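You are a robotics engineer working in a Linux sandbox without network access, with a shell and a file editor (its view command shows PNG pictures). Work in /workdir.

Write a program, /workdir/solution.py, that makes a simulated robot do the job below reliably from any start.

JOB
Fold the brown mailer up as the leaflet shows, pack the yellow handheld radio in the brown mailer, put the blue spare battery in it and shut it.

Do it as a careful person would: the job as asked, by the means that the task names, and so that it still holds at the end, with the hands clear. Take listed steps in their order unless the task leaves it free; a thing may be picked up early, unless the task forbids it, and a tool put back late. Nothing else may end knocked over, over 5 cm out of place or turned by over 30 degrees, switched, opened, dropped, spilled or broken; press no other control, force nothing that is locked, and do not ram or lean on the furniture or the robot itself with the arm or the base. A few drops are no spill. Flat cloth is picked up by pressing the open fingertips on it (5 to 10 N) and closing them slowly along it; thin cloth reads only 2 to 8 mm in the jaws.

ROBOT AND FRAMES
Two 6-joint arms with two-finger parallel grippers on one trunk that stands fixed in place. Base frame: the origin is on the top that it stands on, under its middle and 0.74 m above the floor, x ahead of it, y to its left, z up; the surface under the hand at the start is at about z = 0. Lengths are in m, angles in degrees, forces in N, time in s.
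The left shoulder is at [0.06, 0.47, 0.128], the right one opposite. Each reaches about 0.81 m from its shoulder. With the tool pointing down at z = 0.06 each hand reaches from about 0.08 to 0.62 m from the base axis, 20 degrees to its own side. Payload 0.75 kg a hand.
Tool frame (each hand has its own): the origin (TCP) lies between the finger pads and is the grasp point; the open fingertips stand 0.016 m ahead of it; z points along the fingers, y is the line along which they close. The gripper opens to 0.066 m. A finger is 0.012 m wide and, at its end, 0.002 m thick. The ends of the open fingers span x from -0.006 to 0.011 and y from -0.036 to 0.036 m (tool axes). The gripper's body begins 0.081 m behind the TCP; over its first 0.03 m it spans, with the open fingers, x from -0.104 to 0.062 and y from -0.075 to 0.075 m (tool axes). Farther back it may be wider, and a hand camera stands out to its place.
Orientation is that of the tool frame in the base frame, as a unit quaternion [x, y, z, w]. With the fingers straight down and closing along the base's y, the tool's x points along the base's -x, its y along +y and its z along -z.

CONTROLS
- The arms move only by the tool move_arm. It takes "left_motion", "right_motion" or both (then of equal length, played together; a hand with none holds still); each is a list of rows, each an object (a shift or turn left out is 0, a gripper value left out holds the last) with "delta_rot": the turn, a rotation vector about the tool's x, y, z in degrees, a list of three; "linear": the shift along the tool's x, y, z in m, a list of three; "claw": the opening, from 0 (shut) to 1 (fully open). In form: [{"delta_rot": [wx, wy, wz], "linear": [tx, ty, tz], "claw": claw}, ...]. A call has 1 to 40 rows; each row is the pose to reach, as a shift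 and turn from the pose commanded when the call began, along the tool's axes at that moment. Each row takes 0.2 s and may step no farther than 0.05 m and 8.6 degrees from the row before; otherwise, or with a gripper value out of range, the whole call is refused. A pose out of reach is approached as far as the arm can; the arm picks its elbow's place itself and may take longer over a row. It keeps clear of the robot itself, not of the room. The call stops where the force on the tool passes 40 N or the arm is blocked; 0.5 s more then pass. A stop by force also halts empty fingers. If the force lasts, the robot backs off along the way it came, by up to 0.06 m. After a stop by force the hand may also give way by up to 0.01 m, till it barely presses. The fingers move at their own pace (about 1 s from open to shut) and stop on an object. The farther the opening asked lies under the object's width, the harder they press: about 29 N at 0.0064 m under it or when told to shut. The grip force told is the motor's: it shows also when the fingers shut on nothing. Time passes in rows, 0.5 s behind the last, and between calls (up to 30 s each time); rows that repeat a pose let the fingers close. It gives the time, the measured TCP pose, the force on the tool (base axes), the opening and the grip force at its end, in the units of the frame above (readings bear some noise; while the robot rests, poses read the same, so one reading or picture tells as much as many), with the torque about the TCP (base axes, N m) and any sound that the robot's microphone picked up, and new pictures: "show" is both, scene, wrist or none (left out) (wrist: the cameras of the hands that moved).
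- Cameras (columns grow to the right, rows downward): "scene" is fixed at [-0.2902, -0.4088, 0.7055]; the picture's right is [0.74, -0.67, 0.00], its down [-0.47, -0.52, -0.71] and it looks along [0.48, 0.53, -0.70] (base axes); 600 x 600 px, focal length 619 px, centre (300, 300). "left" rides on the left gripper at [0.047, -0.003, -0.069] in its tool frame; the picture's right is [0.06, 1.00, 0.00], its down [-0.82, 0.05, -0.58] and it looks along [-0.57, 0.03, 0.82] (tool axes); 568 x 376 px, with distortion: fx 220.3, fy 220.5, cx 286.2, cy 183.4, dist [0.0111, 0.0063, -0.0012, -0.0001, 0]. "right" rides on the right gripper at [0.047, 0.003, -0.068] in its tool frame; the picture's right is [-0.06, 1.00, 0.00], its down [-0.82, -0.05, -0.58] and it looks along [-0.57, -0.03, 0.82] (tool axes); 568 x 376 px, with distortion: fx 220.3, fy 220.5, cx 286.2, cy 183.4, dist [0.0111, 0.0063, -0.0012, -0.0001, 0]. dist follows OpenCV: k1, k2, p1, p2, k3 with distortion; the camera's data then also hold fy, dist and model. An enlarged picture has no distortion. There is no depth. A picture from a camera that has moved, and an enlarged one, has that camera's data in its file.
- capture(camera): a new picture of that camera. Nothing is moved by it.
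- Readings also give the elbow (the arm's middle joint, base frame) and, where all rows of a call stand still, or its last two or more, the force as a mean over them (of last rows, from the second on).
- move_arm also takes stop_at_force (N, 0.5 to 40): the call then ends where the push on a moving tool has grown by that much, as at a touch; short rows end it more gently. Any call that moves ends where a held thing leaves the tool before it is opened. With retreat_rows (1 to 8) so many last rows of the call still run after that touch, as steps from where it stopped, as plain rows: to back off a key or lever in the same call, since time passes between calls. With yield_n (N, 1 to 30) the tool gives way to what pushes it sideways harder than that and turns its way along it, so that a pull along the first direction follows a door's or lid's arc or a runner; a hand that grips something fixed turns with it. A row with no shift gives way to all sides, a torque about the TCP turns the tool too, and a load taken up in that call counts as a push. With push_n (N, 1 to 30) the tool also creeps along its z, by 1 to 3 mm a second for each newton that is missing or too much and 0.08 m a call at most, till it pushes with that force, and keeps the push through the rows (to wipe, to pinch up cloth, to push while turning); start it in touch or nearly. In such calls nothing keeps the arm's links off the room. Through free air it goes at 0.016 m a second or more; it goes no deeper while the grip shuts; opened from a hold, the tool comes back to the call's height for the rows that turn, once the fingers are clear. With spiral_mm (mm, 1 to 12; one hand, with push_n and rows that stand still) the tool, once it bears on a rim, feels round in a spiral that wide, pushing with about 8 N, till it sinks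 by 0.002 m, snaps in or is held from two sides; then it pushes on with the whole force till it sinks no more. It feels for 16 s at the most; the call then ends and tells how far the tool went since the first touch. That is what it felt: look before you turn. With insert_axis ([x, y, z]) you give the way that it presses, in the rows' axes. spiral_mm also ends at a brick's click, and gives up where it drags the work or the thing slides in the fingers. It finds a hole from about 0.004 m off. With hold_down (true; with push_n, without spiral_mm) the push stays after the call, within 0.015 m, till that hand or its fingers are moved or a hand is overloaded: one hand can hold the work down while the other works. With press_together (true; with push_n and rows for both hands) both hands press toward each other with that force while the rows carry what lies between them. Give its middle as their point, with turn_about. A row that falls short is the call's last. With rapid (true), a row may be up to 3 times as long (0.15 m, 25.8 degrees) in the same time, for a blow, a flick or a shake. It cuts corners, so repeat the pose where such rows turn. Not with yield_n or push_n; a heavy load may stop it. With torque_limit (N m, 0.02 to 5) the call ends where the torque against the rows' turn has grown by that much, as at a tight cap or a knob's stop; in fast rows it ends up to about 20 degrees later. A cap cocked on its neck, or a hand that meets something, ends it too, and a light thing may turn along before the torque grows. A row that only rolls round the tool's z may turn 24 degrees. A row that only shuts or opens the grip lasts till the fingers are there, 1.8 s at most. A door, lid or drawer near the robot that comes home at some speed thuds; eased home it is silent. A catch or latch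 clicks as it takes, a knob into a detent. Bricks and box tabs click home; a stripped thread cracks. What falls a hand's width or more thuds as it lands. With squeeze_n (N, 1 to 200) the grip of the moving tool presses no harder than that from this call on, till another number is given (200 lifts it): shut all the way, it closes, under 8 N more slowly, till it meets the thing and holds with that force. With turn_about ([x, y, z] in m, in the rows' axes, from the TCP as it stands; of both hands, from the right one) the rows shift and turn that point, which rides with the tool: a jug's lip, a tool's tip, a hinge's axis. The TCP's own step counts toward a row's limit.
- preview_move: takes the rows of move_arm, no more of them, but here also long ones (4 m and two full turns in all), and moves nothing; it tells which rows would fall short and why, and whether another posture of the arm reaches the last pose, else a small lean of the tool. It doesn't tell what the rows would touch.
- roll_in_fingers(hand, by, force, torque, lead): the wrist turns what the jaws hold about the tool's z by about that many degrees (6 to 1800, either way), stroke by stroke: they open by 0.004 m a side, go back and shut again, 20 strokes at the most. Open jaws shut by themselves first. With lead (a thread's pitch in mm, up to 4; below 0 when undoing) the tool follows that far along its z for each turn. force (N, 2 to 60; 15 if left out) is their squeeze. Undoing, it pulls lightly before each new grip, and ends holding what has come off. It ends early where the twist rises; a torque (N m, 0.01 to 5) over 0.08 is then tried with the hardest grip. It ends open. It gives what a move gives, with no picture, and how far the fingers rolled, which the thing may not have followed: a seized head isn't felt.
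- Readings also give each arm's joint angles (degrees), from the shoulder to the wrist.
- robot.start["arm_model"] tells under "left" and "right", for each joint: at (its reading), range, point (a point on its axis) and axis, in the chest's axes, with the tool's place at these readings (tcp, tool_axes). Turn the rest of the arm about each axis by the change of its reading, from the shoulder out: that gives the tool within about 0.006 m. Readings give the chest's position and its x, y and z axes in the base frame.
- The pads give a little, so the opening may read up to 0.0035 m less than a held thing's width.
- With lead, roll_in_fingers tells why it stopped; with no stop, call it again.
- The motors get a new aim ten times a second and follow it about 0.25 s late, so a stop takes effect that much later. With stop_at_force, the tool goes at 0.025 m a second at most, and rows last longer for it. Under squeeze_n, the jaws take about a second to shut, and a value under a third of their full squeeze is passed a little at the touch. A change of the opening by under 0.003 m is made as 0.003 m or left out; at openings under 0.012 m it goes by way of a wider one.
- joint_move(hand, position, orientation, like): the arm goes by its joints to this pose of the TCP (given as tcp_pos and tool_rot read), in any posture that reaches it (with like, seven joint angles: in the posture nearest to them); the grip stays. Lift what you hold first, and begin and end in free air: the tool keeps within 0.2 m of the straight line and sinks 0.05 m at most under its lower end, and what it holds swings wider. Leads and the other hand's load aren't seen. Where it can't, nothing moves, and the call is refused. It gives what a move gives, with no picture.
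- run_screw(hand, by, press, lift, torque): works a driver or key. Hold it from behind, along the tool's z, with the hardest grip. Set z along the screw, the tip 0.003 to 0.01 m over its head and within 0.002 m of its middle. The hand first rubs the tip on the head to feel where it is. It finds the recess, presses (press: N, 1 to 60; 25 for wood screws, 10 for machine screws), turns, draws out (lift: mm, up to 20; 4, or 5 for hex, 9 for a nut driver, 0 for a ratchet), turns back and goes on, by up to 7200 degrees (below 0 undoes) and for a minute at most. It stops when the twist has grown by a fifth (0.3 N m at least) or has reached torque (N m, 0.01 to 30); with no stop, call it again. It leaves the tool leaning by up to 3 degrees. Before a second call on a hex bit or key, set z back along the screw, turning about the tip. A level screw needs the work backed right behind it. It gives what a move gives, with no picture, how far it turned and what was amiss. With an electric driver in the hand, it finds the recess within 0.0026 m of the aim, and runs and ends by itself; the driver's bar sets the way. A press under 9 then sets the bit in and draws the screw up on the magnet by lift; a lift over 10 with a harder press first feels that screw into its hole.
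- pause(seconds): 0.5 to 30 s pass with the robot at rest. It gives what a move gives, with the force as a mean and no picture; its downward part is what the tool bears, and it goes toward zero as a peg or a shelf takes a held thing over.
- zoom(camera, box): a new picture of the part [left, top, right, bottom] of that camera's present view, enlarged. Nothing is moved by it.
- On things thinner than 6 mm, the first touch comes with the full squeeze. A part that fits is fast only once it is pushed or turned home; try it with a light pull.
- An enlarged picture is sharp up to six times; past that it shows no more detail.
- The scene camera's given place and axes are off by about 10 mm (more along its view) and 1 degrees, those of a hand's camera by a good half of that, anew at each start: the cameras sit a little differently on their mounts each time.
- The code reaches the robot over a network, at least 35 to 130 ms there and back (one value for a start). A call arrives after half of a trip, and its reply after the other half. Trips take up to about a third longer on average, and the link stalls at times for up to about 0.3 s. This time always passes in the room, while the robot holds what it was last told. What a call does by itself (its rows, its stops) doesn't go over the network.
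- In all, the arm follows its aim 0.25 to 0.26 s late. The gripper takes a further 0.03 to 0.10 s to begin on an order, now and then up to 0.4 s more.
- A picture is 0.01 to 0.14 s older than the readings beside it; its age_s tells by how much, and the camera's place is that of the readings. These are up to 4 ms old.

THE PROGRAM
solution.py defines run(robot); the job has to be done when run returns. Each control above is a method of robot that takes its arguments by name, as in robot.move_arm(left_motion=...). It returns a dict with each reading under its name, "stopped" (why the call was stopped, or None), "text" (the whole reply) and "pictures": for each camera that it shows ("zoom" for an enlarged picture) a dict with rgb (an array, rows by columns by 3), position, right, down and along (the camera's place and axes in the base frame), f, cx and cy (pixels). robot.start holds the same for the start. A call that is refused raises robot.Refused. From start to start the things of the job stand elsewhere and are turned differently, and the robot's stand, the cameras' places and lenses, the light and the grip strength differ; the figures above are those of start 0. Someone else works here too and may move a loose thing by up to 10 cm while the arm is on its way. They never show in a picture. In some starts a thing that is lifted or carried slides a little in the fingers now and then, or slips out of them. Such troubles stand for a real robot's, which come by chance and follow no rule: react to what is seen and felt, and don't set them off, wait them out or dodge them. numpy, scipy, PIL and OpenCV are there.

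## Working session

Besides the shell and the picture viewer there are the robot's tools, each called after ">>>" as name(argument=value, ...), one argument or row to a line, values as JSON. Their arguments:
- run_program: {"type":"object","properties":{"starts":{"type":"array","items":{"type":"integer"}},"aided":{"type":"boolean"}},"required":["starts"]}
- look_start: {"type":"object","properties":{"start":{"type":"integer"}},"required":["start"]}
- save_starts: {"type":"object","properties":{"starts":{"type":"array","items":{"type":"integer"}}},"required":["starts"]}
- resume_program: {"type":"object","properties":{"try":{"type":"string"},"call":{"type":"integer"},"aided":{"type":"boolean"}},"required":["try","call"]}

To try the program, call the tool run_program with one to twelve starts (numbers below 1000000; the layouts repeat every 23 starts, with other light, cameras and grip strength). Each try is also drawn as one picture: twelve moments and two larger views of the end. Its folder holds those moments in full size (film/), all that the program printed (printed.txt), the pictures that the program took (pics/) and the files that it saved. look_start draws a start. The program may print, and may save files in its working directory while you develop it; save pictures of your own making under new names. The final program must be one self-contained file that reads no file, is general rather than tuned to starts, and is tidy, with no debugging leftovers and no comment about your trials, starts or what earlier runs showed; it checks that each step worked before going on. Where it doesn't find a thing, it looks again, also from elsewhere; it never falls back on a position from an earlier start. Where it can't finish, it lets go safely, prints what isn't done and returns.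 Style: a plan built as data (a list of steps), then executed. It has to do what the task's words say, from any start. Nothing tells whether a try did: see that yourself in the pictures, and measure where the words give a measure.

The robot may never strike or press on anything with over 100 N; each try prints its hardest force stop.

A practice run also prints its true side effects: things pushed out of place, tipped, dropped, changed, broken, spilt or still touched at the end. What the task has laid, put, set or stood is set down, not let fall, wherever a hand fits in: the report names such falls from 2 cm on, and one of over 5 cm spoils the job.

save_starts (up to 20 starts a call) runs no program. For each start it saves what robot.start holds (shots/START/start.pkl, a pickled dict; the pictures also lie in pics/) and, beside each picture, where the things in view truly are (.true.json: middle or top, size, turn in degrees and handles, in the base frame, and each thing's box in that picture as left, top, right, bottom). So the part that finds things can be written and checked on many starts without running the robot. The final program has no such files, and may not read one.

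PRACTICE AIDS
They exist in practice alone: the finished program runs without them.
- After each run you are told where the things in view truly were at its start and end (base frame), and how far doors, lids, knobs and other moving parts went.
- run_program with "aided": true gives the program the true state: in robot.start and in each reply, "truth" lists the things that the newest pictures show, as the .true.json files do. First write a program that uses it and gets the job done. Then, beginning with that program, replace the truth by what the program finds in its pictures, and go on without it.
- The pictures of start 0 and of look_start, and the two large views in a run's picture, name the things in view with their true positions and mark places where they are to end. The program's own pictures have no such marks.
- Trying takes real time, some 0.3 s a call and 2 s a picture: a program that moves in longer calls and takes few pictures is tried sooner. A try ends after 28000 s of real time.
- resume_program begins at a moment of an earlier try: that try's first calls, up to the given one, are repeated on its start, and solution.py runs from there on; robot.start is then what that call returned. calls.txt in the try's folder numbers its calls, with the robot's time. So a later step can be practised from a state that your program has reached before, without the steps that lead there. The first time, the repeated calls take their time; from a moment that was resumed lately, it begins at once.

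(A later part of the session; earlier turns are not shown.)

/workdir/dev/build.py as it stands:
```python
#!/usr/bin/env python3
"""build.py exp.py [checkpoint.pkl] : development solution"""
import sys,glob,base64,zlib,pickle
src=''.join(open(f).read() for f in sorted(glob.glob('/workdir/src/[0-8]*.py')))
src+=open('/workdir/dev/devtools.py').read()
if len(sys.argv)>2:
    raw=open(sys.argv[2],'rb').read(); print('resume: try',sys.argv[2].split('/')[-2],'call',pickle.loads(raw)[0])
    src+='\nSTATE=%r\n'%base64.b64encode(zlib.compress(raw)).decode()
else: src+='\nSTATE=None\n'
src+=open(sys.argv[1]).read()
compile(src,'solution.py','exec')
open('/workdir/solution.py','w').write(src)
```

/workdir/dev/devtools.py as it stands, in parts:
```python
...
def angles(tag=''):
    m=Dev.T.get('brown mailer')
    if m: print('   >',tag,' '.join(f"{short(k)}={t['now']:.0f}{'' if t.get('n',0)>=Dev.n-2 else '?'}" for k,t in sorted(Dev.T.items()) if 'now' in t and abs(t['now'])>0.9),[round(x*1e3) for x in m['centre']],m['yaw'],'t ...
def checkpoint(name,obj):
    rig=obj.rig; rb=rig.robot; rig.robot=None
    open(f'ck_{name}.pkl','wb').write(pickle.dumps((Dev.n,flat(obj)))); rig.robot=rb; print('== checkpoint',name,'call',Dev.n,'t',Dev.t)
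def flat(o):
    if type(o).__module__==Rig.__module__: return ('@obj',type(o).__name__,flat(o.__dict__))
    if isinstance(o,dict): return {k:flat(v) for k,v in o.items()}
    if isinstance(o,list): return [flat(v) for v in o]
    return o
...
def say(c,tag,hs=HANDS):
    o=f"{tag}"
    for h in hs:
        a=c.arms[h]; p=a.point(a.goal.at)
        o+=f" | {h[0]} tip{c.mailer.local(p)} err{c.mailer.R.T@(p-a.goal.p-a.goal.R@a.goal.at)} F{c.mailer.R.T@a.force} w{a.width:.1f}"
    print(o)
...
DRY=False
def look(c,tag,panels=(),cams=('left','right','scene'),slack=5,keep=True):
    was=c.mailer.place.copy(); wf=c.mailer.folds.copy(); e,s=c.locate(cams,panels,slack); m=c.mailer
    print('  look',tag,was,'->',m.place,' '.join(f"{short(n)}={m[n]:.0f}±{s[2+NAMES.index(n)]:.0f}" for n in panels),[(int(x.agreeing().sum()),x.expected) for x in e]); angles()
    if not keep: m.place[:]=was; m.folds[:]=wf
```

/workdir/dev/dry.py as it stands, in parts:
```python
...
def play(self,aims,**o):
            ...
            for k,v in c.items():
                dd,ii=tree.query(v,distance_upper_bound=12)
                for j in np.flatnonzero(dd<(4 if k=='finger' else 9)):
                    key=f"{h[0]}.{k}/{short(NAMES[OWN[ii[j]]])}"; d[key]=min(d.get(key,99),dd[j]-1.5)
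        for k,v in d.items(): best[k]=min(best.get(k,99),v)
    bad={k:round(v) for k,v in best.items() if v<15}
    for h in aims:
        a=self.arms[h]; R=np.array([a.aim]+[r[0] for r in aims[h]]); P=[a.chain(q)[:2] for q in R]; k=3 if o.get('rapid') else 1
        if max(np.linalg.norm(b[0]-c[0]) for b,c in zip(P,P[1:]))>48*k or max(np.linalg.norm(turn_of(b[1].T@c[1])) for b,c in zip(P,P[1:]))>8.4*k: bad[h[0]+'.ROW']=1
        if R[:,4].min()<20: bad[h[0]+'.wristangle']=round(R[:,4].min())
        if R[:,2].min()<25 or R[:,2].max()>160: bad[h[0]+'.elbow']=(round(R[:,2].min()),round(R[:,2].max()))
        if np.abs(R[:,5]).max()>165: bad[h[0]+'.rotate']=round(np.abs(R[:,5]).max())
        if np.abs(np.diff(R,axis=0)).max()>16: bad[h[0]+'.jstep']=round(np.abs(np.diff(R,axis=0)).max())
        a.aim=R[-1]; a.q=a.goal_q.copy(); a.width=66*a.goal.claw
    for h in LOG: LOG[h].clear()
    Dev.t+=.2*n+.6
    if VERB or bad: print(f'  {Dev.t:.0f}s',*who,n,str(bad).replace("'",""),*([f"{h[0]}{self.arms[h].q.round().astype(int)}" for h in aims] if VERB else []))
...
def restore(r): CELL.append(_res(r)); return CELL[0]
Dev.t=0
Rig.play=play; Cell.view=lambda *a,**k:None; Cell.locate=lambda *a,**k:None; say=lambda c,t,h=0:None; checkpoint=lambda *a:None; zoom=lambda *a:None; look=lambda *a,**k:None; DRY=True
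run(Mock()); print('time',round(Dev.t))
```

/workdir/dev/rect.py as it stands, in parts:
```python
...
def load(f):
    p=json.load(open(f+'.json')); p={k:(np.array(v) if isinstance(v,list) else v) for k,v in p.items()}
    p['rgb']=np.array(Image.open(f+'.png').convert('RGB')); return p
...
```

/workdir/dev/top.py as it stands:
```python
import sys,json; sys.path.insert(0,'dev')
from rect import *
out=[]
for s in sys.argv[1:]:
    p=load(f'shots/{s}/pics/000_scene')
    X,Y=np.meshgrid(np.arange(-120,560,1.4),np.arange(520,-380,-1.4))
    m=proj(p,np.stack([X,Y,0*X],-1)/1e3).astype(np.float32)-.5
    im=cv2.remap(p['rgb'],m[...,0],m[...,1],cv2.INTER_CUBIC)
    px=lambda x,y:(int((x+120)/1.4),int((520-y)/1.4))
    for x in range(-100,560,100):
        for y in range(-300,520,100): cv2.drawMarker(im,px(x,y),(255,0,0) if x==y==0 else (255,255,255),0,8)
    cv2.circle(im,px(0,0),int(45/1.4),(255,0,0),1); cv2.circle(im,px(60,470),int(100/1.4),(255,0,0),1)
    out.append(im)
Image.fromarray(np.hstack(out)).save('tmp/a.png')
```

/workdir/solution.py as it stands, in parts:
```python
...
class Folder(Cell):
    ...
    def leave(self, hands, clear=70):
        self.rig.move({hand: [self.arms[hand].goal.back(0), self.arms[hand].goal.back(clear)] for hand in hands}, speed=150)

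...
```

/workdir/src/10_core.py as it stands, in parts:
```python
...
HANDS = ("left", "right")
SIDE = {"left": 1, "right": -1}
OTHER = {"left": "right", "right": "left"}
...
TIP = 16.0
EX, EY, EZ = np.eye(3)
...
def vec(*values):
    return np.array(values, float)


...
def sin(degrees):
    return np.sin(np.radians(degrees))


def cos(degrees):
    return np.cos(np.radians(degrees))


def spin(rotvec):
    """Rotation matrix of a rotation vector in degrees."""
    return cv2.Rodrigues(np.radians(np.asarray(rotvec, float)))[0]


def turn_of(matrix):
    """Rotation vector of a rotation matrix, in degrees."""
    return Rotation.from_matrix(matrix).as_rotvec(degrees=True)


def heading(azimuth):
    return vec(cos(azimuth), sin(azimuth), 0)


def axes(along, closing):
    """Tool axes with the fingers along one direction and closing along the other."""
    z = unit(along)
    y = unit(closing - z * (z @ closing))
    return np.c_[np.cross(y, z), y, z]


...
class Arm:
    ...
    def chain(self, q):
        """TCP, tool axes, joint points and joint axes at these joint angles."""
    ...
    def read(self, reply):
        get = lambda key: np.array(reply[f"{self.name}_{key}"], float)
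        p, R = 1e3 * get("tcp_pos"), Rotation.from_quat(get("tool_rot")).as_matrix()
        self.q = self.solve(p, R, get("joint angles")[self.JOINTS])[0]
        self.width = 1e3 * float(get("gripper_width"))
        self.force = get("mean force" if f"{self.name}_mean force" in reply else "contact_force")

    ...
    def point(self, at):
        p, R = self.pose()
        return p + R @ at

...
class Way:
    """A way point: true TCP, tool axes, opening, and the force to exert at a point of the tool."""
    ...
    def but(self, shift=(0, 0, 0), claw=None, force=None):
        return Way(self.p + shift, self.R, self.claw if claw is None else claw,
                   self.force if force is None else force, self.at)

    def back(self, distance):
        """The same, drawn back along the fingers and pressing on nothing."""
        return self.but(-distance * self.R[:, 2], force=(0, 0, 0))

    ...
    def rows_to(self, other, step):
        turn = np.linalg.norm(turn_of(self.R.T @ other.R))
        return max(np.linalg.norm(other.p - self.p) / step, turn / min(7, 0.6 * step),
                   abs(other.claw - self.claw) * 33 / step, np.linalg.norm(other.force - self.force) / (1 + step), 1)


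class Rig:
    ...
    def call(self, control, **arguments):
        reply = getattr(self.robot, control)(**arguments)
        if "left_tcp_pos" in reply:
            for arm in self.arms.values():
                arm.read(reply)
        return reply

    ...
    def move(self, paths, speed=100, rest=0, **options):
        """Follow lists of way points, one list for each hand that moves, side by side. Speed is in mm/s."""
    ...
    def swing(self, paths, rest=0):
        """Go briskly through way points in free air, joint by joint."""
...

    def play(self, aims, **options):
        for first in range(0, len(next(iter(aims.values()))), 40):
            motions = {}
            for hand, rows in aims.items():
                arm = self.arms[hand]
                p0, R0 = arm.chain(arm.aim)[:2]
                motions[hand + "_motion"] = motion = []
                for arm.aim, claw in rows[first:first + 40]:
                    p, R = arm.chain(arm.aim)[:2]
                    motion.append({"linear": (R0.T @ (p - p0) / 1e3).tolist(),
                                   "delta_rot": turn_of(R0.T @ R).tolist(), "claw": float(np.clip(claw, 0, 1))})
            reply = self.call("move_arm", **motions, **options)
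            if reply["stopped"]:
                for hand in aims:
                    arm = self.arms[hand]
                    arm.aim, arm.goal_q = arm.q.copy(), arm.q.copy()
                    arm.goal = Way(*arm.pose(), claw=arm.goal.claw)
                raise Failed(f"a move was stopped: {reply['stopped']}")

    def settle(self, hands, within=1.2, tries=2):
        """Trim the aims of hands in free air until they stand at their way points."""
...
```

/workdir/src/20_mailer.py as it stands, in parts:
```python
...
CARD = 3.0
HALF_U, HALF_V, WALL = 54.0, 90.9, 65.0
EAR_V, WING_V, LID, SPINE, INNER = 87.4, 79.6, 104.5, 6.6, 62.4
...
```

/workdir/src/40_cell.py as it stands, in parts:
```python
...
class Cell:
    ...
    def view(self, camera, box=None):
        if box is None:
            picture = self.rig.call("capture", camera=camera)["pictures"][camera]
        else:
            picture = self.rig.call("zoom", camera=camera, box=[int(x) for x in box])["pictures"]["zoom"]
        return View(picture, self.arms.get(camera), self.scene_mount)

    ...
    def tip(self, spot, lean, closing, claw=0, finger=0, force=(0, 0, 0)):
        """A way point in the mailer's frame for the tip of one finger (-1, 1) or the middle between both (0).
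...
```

```bash
cd /workdir && python3 - <<'EOF'
import re
p='src/10_core.py'; s=open(p).read()
s=s.replace("abs(other.claw - self.claw) * 33 / step,","abs(other.claw - self.claw) / 0.16,")
open(p,'w').write(s)
EOF
cat > src/50_fold.py <<'EOF'


# ---------------------------------------------------------------- folding

class Hinge:
    """A crease along the table: a point of it, and the azimuth in which its panel lies when flat."""

    def __init__(self, u, v, azimuth):
        self.point, self.azimuth, self.out = vec(u, v, CARD / 2), azimuth, heading(azimuth)

    def turned(self, angle, vector):
        return spin(angle * np.cross(self.out, EZ)) @ vector

    def at(self, angle, radius, off=0.0):
        """The point at this radius, and this far off the panel's middle on its outer side."""
        return self.point + self.turned(angle, radius * self.out - off * EZ)

    def push(self, angle, force):
        return self.turned(angle, force * EZ)


def resting(angle):
    """How far a crease stays folded after it was held at this angle."""
    return 0.64 * (angle - 12)


class Folder(Cell):
    """The moves that make a box of the blank."""

    FRONT, BACK = Hinge(-HALF_U, 25, 180), Hinge(HALF_U, 15, 0)

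    def approach(self, ways, clear=70):
        """Bring hands from free air to just short of these way points."""
        self.rig.swing({hand: [way.back(clear), way.back(12)] for hand, way in ways.items()})

    def leave(self, hands, clear=70):
        self.rig.move({hand: [self.arms[hand].goal.back(0), self.arms[hand].goal.back(clear)] for hand in hands}, speed=200)

    def retire(self, hands=HANDS):
        """Stand clear on the hands' own sides, looking at the mailer."""
        self.rig.swing({hand: [self.post(hand)] for hand in hands}, rest=1)

    def post(self, hand):
        side = SIDE[hand]
        target = self.mailer.at(20, 0, 0)
        R = spin(-side * 12 * EX) @ spin(-side * 90 * EZ) @ axes(-EZ, EY)
        return Way(target + vec(40, side * 150, 190), R, claw=1)

    def drag(self, goal, u, v):
        """Slide the mailer to a place with a fingertip of each hand on it."""
        def grips():
            turn = self.mailer.place[2]
            return {hand: self.tip((u, side * v, CARD + 0.5), (side * 90 - turn, 12 - 10 * side), 90 - turn, force=(0, 0, -6))
                    for hand, side in SIDE.items()}
        first = grips()
        self.approach(first)
        self.rig.move({hand: [way.back(0), way] for hand, way in first.items()}, speed=50)
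        say(self, 'grip')
        begin, paths = self.mailer.place.copy(), {hand: [] for hand in HANDS}
        for share in np.linspace(0, 1, 5)[1:]:
            self.mailer.place[:] = begin + share * (goal - begin)
            for hand, way in grips().items():
                paths[hand].append(way)
        self.rig.move(paths, speed=70, rest=1)
        say(self, 'dragged')
        left, right = (self.arms[hand].point(first[hand].at) for hand in HANDS)
        self.mailer.place[2] = np.degrees(np.arctan2(*(left - right)[1::-1])) - 90
        self.mailer.place[:2] = ((left + right) / 2 - self.mailer.R @ vec(u, 0, 0))[:2]
        self.leave(HANDS)

    def pad(self, hinge, spot, tilt, claw=1, force=(0, 0, 0), finger=-1):
        """The tip of the finger that is farther from the floor's middle, with its pad facing a crease."""
        return self.tip(spot, (hinge.azimuth, tilt), hinge.azimuth + 90 - 90 * finger, claw, finger * (claw > 0), force)

    def crack(self, hand, hinge, radius, preload, angle, holder=None):
        """Lift a flat panel by the grip of a finger pad on its edge, far enough for it to stay off the table."""
        def edge(fold, out=0.0, force=(0, 0, 0)):
            return self.pad(hinge, hinge.at(fold, radius, 0.8) + (out + 1) * hinge.out, 11, force=force)
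        other = OTHER[hand]
        self.approach({hand: edge(0, 7), **({other: holder} if holder else {})})
        self.rig.settle([hand])
        holder = holder or self.arms[other].goal
        braced = holder.but(force=holder.force + self.mailer.R @ hinge.out * preload / 4)
        self.rig.move({hand: [edge(0, 6, (0, 0, -3)), edge(0, 0, -3 * hinge.out - 3 * EZ), edge(0, 0, -preload * hinge.out - 3 * EZ)],
                       other: [holder, holder, braced]}, speed=35, rest=1)
        say(self, 'edge')
        self.rig.move({hand: [edge(fold, 0, hinge.turned(fold, 2 * EZ - preload * (1 - (fold / angle) ** 2 / 3) * hinge.out))
                              for fold in np.linspace(0, angle, 6)[1:]]}, speed=70)
        say(self, 'lifted', [hand]); self.view(hand); angles()
        self.rig.move({hand: [edge(angle), edge(angle - 8, 22)], other: [holder]}, speed=100)

    def pinch_front(self, angle, force=(0, 0, -4)):
        return self.pad(self.FRONT, self.FRONT.at(angle, 24), 90 - angle, 0, force)

    def crack_front(self):
        holder = self.tip((15, -10, CARD + 0.5), (-45, 28), 135, force=(0, 0, -18))
        self.crack("left", self.FRONT, 64.8, 13, 38, holder)
        self.mailer["front"] = 8

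    def raise_front(self):
        hinge = self.FRONT
        path = [self.pad(hinge, hinge.at(angle, radius), 31) for angle, radius in ((12, 84), (1, 75), (1, 62))]
        path += [self.pad(hinge, hinge.at(angle, radius, 2.5), tilt, claw, hinge.push(angle, 1.5))
                 for angle, radius, tilt, claw in ((20, 55, 31, 1), (32, 52, 31, 0.9), (45, 50, 31, 0.75), (60, 48, 31, 0.6),
                                                   (72, 36, 22, 0.45), (80, 24, 10, 0.3))]
        self.rig.move({"left": path}, speed=70)
        self.mailer["front"] = 80
        self.rig.move({"left": [self.pinch_front(80)]}, rest=2)
        say(self, 'pinched'); self.view('left'); angles()
        self.leave(["right"])
        self.rig.swing({"right": [self.pad(self.BACK, (290, 15, 70), 11)]})
        self.mailer["front"] = 139
        self.rig.move({"left": [self.pinch_front(angle) for angle in (95, 110, 125, 139)]}, rest=1)
        say(self, 'over', ['left']); self.view('left'); angles()
        self.rig.call("pause", seconds=4)
        self.mailer["front"] = 118
        self.rig.move({"left": [self.pinch_front(118, (0, 0, -10))]})

    def crack_back(self):
        self.crack("right", Hinge(223.5, 15, 0), 58, 9, 50)
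        self.mailer["tuck"] = 20

    def raise_back(self):
        hinge, mailer = self.BACK, self.mailer
        def finger(spot, tilt=43, force=(0, 0, 0)):
            return self.pad(hinge, spot, tilt, 0, force)
        self.rig.move({"right": [finger((300, 15, 25), 30), finger((292, 15, 3)), finger((274, 15, 3))]}, speed=100)
        mailer["back"], mailer["lid"], mailer["front"] = 52, 30, 100
        self.rig.move({"right": [finger(hinge.at(angle, radius)) for angle, radius in
                                 ((6, 217), (15, 210), (30, 202), (45, 198), (60, 196), (73, 192))],
                       "left": [self.pinch_front(angle, (0, 0, -10)) for angle in (118, 118, 118, 118, 110, 100)]}, speed=130)
        say(self, 'up'); self.view('scene'); angles()
        mailer["back"], mailer["lid"], mailer["front"] = 90, 10, 80
        self.rig.move({"right": [finger((112, 15, 150)), finger((100, 15, 50)), finger(hinge.at(90, 54, 3), force=hinge.push(90, 4))],
                       "left": [self.pinch_front(angle, (0, 0, -10)) for angle in (100, 90, 80)]}, speed=110)
        say(self, 'wall'); self.view('scene'); angles()
        mailer["back"], mailer["lid"] = 137, -45
        sweep = ((102, 4), (114, 5), (126, 7), (137, 10))
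        self.rig.move({"right": [finger(hinge.at(angle, 54, 3), force=hinge.push(angle, force)) for angle, force in sweep],
                       "left": [self.pinch_front(80, (force / 3, 0, -10)) for angle, force in sweep]}, speed=50, rest=1)
        say(self, 'over'); self.view('scene'); angles()
        self.rig.call("pause", seconds=5)
        mailer["back"], mailer["lid"] = 80, -15
        self.rig.move({"right": [finger(hinge.at(angle, 54, 3)) for angle in (115, 95)] + [finger((140, 15, 55))],
                       "left": [self.pinch_front(80)]}, speed=120)
        self.rig.move({"left": [self.pinch_front(80).but(claw=0.5)]}, rest=1)
        self.leave(HANDS, 70)
EOF
cat > dev/e8.py <<'EOF'
def run(robot):
    c=restore(robot)
    c.drag(vec(185,160,-35),85,100); c.retire(); look(c,'S1',slack=8); checkpoint('s1',c)
    c.crack_front(); look(c,'cracked',['front'],('left',))
    c.raise_front(); checkpoint('front',c)
    c.crack_back(); look(c,'cracked',['tuck','lid'],('right',),keep=False)
    c.raise_back(); c.retire(); look(c,'back',['front','back','lid','tuck']); checkpoint('back',c)
EOF
sed -i 's/look=lambda \*a,\*\*k:None;/look=lambda *a,**k:None; angles=lambda *a:None;/' dev/dry.py
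python3 dev/build.py dev/e8.py runs/011_start14/ck_cal.pkl && time python3 dev/dry.py -v
```

```text
resume: try 011_start14 call 29
  3s approach drag 11 {} l[ 52   0 131  -2  46  48] r[66 29 90 16 41 65]
  4s drag run 3 {} l[ 52   2 132  -2  44  47] r[67 31 89 16 40 65]
  6s drag run 9 {} l[ 48  15 114  -2  49  44] r[70 27 96 15 36 69]
  8s leave drag 3 {} l[ 48   7 109  -2  62  44] r[69 17 98 14 44 70]
  10s retire run 9 {} l[ 37 -25 123   6  74 -58] r[ 66  21  69   9  79 -18]
  12s approach crack 8 {} l[ 84 -13 146 -16  39 -35] r[72 43 67 21 46 59]
  14s crack crack_front 7 {} l[ 82  -9 146 -17  36 -36] r[72 44 66 21 45 59]
  16s crack crack_front 5 {} l[ 80 -14 140 -14  46 -42]
  17s crack crack_front 3 {} l[ 85 -17 144 -15  45 -36] r[72 44 66 21 45 59]
  21s raise_front run 15 {hands: 2, l.jstep: 17} l[ 75  -7 138 -13  41 -46]
  22s raise_front run 4 {hands: 4, l.finger/front: -1} l[ 77  -8 140 -14  41 -44]
  23s leave raise_front 3 {hands: 5, l.finger/front: -1, r.ROW: 1} r[71 34 72 21 49 59]Traceback (most recent call last):
  File "/workdir/dev/dry.py", line 64, in <module>
    run(Mock()); print('time',round(Dev.t))
    ~~~^^^^^^^^
  File "<string>", line 851, in run
  File "<string>", line 754, in raise_front
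  File "<string>", line 241, in swing
  File "<string>", line 153, in posture
Failed: the right hand cannot reach [406.  23.  92.]

real	0m1.695s
user	0m1.667s
sys	0m0.089s
```

```bash
cd /workdir && python3 - <<'EOF'
p='src/50_fold.py'; s=open(p).read()
s=s.replace("Hinge(-HALF_U, 25, 180), Hinge(HALF_U, 15, 0)","Hinge(-HALF_U, 30, 180), Hinge(HALF_U, 0, 0)")
s=s.replace("(290, 15, 70)","(280, 0, 70)").replace("Hinge(223.5, 15, 0)","Hinge(223.5, 0, 0)")
for a in ("(300, 15, 25)","(292, 15, 3)","(274, 15, 3)","(112, 15, 150)","(100, 15, 50)","(140, 15, 55)"): s=s.replace(a,a.replace(", 15,",", 0,"))
s=s.replace("self.tip((15, -10, CARD + 0.5), (-45, 28), 135,","self.tip((30, -28, CARD + 0.5), (-35, 30), 145,")
s=s.replace('self.crack("left", self.FRONT,','self.crack("left", Hinge(-HALF_U, -22, 180),')
s=s.replace("self.arms[hand].goal.back(clear)] for hand in hands}, speed=200)","self.arms[hand].goal.back(clear)] for hand in hands}, speed=150)")
open(p,'w').write(s)
EOF
sed -i 's/vec(185,160,-35)/vec(160,150,-35)/' dev/e8.py
python3 dev/build.py dev/e8.py runs/011_start14/ck_cal.pkl && python3 dev/dry.py -v
```

```text
resume: try 011_start14 call 29
  3s approach drag 11 {} l[ 52   0 131  -2  46  48] r[66 29 90 16 41 65]
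  4s drag run 3 {} l[ 52   2 132  -2  44  47] r[67 31 89 16 40 65]
  6s drag run 9 {} l[ 52  13 116  -2  49  48] r[ 73  24 101  14  34  72]
  8s leave drag 4 {} l[ 52   6 111  -2  61  48] r[ 72  14 103  13  42  73]
  10s retire run 9 {} l[ 43 -28 125   5  74 -52] r[ 68  17  75   8  76 -16]
  12s approach crack 7 {} l[ 97  -4 137 -18  42 -21] r[71 36 80 31 42 41]
  14s crack crack_front 7 {} l[ 95  -1 137 -18  39 -22] r[72 38 79 31 41 41]
  16s crack crack_front 5 {} l[ 92  -6 132 -16  48 -28]
  17s crack crack_front 3 {} l[ 97  -7 135 -17  47 -22] r[72 38 79 31 41 41]
  21s raise_front run 16 {} l[ 81  -7 138 -14  42 -40]
  22s raise_front run 4 {l.finger/front: -1} l[ 82  -8 139 -14  42 -38]
  24s leave raise_front 4 {l.finger/front: -1} r[69 28 84 30 47 41]
  25s raise_front run 4 {l.finger/front: -1} r[52 49 39 15 92  4]
  28s raise_front run 12 {l.finger/front: -1} l[ 60  31 101  14  94 -74]
  33s raise_front run 3 {l.finger/front: -1} l[ 65  15 115   9  75 -69]
  34s approach crack 3 {l.finger/front: -1} r[51 50 48 15 82  1]
  36s crack crack_back 5 {l.finger/front: -1} r[52 50 49 15 80  1] l[ 65  15 115   9  75 -69]
  38s crack crack_back 5 {l.finger/front: -1} r[54 49 44 15 87  5]
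  39s crack crack_back 3 {l.finger/front: -1} r[51 49 44 15 86  2] l[ 65  15 115   9  75 -69]
  41s raise_back run 10 {l.finger/front: -1, r.leaflet: -56, r.finger/tuck: 2} r[ 39  60  41  45  91 -14]
  45s raise_back run 13 {l.finger/front: -1, r.leaflet: -30, r.finger/tuck: 1, r.elbow: (16, 41)} r[ 55  55  17  48 102  19] l[ 71   3 126   3  59 -61]
  47s raise_back run 9 {l.finger/front: -1, r.elbow: (16, 50)} r[61 52 47 48 78  3] l[ 82  -8 139 -14  42 -38]
  49s raise_back run 9 {l.finger/front: -1, l.rail/tuck: 2, l.rail/lid: 3} r[65 55 45 48 75  6] l[ 82  -8 139 -14  42 -38]
  56s raise_back run 6 {l.finger/front: -1, r.ROW: 1} r[52 51 50 47 83 -3] l[ 82  -8 139 -14  42 -38]
  58s raise_back run 5 {} l[ 82  -8 139 -14  42 -38]
  59s leave raise_back 4 {} l[ 84 -18 133 -13  58 -40] r[47 50 42 47 93 -1]
  61s retire run 5 {r.finger/tuck: -1} l[ 43 -28 125   5  74 -52] r[ 68  17  75   8  76 -16]
time 61
```

```bash
cd /workdir && python3 - <<'EOF'
p='src/10_core.py'; s=open(p).read()
old=s[s.index("    def play(self, aims, **options):"):s.index("        for first in range(0, len(next(iter(aims.values()))), 40):")]
new='''    def paced(self, aims, scale):
        """The same rows, with more put in where a step would be too long."""
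        last, rows = {hand: self.arms[hand].aim for hand in aims}, {hand: [] for hand in aims}
        for step in zip(*aims.values()):
            size = 0
            for hand, (aim, _) in zip(aims, step):
                (p0, R0), (p1, R1) = (self.arms[hand].chain(q)[:2] for q in (last[hand], aim))
                size = max(size, np.linalg.norm(p1 - p0) / 46, np.linalg.norm(turn_of(R0.T @ R1)) / 8)
            for hand, (aim, claw) in zip(aims, step):
                rows[hand] += [(q, claw) for q in np.linspace(last[hand], aim, int(size / scale) + 2)[1:]]
                last[hand] = aim
        return rows

    def play(self, aims, **options):
        aims = self.paced(aims, 3 if options.get("rapid") else 1)
'''
s=s.replace(old,new)
open(p,'w').write(s)
p='dev/dry.py'; s=open(p).read()
s=s.replace("bad[h[0]+'.ROW']=1","pass")
open(p,'w').write(s)

p='src/50_fold.py'; s=open(p).read()
a=s.index("    def pinch_front(self"); b=s.index("    def crack_front(self)")
s=s[:a]+'''    def pinch_front(self, hand, angle, force=(0, 0, -10), slant=0, claw=0):
        """The fingers on both faces of the front wall, the wrist slanting to the hand's own side."""
        side, R = SIDE[hand], self.mailer.R
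        up = self.FRONT.turned(angle, -cos(slant) * EX + side * sin(slant) * EY)
        tool = R @ axes(-up, side * self.FRONT.push(angle, 1))
        tip = self.mailer.at(*self.FRONT.at(angle, 24 + slant / 3) * (1, side, 1))
        return Way(tip - TIP * tool[:, 2], tool, claw, R @ np.asarray(force, float))

'''+s[b:]
s=s.replace("self.pinch_front(",'self.pinch_front("left", ')
s=s.replace('self.pinch_front("left", angle) for angle in (95, 110, 125, 139)','self.pinch_front("left", angle, (0, 0, -4)) for angle in (95, 110, 125, 139)')
s=s.replace('[self.pinch_front("left", 80)]}, rest=2)','[self.pinch_front("left", 80, (0, 0, 0))]}, rest=2)')
s=s.replace(', (0, 0, -10))',')')
s=s.replace("return self.pad(hinge, spot, tilt, 0, force)","return self.tip(spot, (-35, tilt), 145, force=force)")
a=s.index('''        self.rig.move({"left": [self.pinch_front("left", 80).but(claw=0.5)]}''')
s=s[:a]+'''        self.rig.swing({"right": [self.tip((200, -110, 110), (-35, 20), 145)]})

    def slide(self, hand, goal, slant):
        """Slide the mailer to a place by its front wall."""
        begin, path = self.mailer.place.copy(), []
        for share in np.linspace(0, 1, 5)[1:]:
            self.mailer.place[:] = begin + share * (goal - begin)
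            path.append(self.pinch_front(hand, 88, (0, 0, -1), slant * share))
        self.rig.move({hand: path + [self.pinch_front(hand, 90, slant=slant)]}, speed=90)

    def fold_ear(self, hand, end):
        """Sweep the front (-1) or back (1) ear on this hand's side in, well past square."""
        side, name = SIDE[hand], f"{hand} {'back' if end > 0 else 'front'} ear"
        def finger(angle, radius=37, off=6, force=0.0):
            way, normal = vec(-end * sin(angle), side * cos(angle), 0), vec(end * cos(angle), side * sin(angle), 0)
            azimuth = side * (90 + np.interp(angle, (70, 150), (0, 35) if end > 0 else (10, -15)))
            off += 9 * max(0, cos(angle))
            spot = vec(end * (HALF_U + 1 + end), side * EAR_V, 22) + radius * way + off * normal
            return self.tip(spot, (azimuth, 38 if end > 0 else 28), azimuth - 90 - side * 90, force=-force * normal)
        self.approach({hand: finger(0, off=12)})
        self.mailer[name] = 148
        self.rig.move({hand: [finger(0, off=12)] + [finger(angle, force=1 + angle / 120) for angle in np.linspace(8, 148, 8)]}, speed=70, rest=1)
        say(self, name); self.view(hand); angles()
        self.rig.call("pause", seconds=4)
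        self.mailer[name] = 88
        self.rig.move({hand: [finger(angle) for angle in (125, 100, 75)] + [finger(75).back(80)]}, speed=120)
'''
open(p,'w').write(s)
EOF
cat > dev/e8.py <<'EOF'
def run(robot):
    c=restore(robot)
    c.drag(vec(160,150,-35),85,100); c.retire(); look(c,'S1',slack=8); checkpoint('s1',c)
    c.crack_front(); look(c,'cracked',['front'],('left',))
    c.raise_front(); checkpoint('front',c)
    c.crack_back(); look(c,'cracked',['tuck','lid'],('right',),keep=False)
    c.raise_back(); c.slide('left',vec(215,138,0),20); c.retire(['right']); look(c,'back',['front','back','lid','tuck']); checkpoint('back',c)
    if DRY: c.fold_ear('right',1); c.fold_ear('right',-1)
EOF
python3 dev/build.py dev/e8.py runs/011_start14/ck_cal.pkl && python3 dev/dry.py -v | tail -22 | sed 's/l.finger.front: -1//'
```

```text
resume: try 011_start14 call 29
  25s raise_front run 4 {} r[52 49 39 15 92  4]
  28s raise_front run 12 {} l[ 60  31 101  14  94 -74]
  33s raise_front run 3 {} l[ 65  15 115   9  75 -69]
  34s approach crack 3 {} r[51 50 48 15 82  1]
  36s crack crack_back 5 {} r[52 50 49 15 80  1] l[ 65  15 115   9  75 -69]
  38s crack crack_back 5 {} r[54 49 44 15 87  5]
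  39s crack crack_back 3 {} r[51 49 44 15 86  2] l[ 65  15 115   9  75 -69]
  41s raise_back run 10 {, r.leaflet: -48, r.finger/tuck: 0} r[39 40 81 56 54 -4]
  45s raise_back run 13 {, r.leaflet: -22, r.finger/tuck: 0} r[59 25 70 41 59 33] l[ 71   3 126   3  59 -61]
  47s raise_back run 9 {, r.cam/lid: 4, r.finger/lid: 2} r[65 34 81 50 40 22] l[ 82  -8 139 -14  42 -38]
  49s raise_back run 9 {, r.cam/lid: 0, r.finger/lid: 2, l.rail/tuck: 2, l.rail/lid: 3} r[69 37 78 49 37 26] l[ 82  -8 139 -14  42 -38]
  56s raise_back run 6 {, r.cam/lid: 6} r[55 33 84 53 46 12] l[ 82  -8 139 -14  42 -38]
  57s raise_back run 3 {} r[55 13 95 22 61 34]
  60s slide run 9 {} l[ 67  -7 138  12  30 -38]
  62s retire run 6 {} r[ 61  22  67   9  80 -23]
  65s approach fold_ear 12 {} r[  55   23  103   50   28 -155]
  69s fold_ear run 17 {, r.rail/Rwing: 3, r.cam/Rwing: 3, r.wristangle: 14, r.jstep: 19} r[ 74  30  93 -28  23 -40]
  75s fold_ear run 10 {, r.cam/Rwing: 3, r.wristangle: 15, r.jstep: 23} r[  61    9  112   39   27 -138]
  77s approach fold_ear 6 {} r[ 79  16 110   3  26 -83]
  80s fold_ear run 14 {hands: 11, , r.finger/Rfe: -1} r[  70   32   86   27   40 -132]
  87s fold_ear run 10 {} r[ 71  10 105  11  37 -98]
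time 87
```

```bash
cd /workdir && python3 - <<'EOF'
import json,glob,numpy as np
rows=[]
for s in range(23):
    T={t['name']:t for f in glob.glob(f'shots/{s}/pics/*.true.json') for t in json.load(open(f))['things']}
    t=T['mailer leaflet']; c=np.array(t['centre'][:2])*1e3; a=np.radians(t['yaw']); d=np.array([np.cos(a),np.sin(a)]); n=np.array([-d[1],d[0]]); n*=np.sign(n[0])
    f=c-n*t['size'][1]*500; e=[f+d*210,f-d*210]
    rows.append([np.interp(y,*zip(*sorted((p[1],p[0]) for p in e)),left=999,right=999) for y in(-200,-100,0,100,200)])
    print(s,np.round(e).astype(int).tolist(),end=' ')
print(); print(np.min(rows,0))
EOF
```

```text
0 [[394, -135], [531, 262]] 1 [[408, -135], [502, 274]] 2 [[418, -176], [519, 231]] 3 [[487, -72], [421, 343]] 4 [[461, -87], [402, 329]] 5 [[467, -123], [503, 296]] 6 [[475, -149], [460, 271]] 7 [[430, -163], [496, 252]] Traceback (most recent call last):
  File "<stdin>", line 5, in <module>
KeyError: 'mailer leaflet'
```

```bash
cd /workdir && python3 - <<'EOF'
import json,glob,numpy as np
rows=[]
for s in range(26):
    T={t['name']:t for f in glob.glob(f'shots/{s}/pics/*.true.json') for t in json.load(open(f))['things']}
    if 'mailer leaflet' not in T: print(s,'none',end=' '); continue
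    t=T['mailer leaflet']; c=np.array(t['centre'][:2])*1e3; a=np.radians(t['yaw']); d=np.array([np.cos(a),np.sin(a)]); n=np.array([-d[1],d[0]]); n*=np.sign(n[0])
    f=c-n*t['size'][1]*500; e=[f+d*210,f-d*210]
    rows.append([np.interp(y,*zip(*sorted((p[1],p[0]) for p in e))) for y in(-200,-100,0,100,200)])
    print(s,np.round(e).astype(int).tolist(),end=' ')
print(); print(np.min(rows,0).round())
EOF
python3 dev/top.py 0 8 21
```

```text
0 [[394, -135], [531, 262]] 1 [[408, -135], [502, 274]] 2 [[418, -176], [519, 231]] 3 [[487, -72], [421, 343]] 4 [[461, -87], [402, 329]] 5 [[467, -123], [503, 296]] 6 [[475, -149], [460, 271]] 7 [[430, -163], [496, 252]] 8 none 9 [[403, -121], [519, 282]] 10 [[441, -201], [463, 219]] 11 [[485, -82], [478, 338]] 12 [[452, -32], [445, 388]] 13 [[449, -49], [493, 369]] 14 [[499, -247], [440, 169]] 15 [[518, -85], [395, 317]] 16 [[528, -198], [434, 211]] 17 [[444, -142], [517, 272]] 18 [[507, -139], [485, 281]] 19 [[467, -23], [431, 396]] 20 [[404, -125], [498, 284]] 21 [[442, -76], [508, 339]] 22 [[392, -175], [522, 225]] 23 [[394, -135], [531, 262]] 24 [[408, -135], [502, 274]] 25 [[418, -176], [519, 231]] 
[392. 406. 433. 434. 420.]
```

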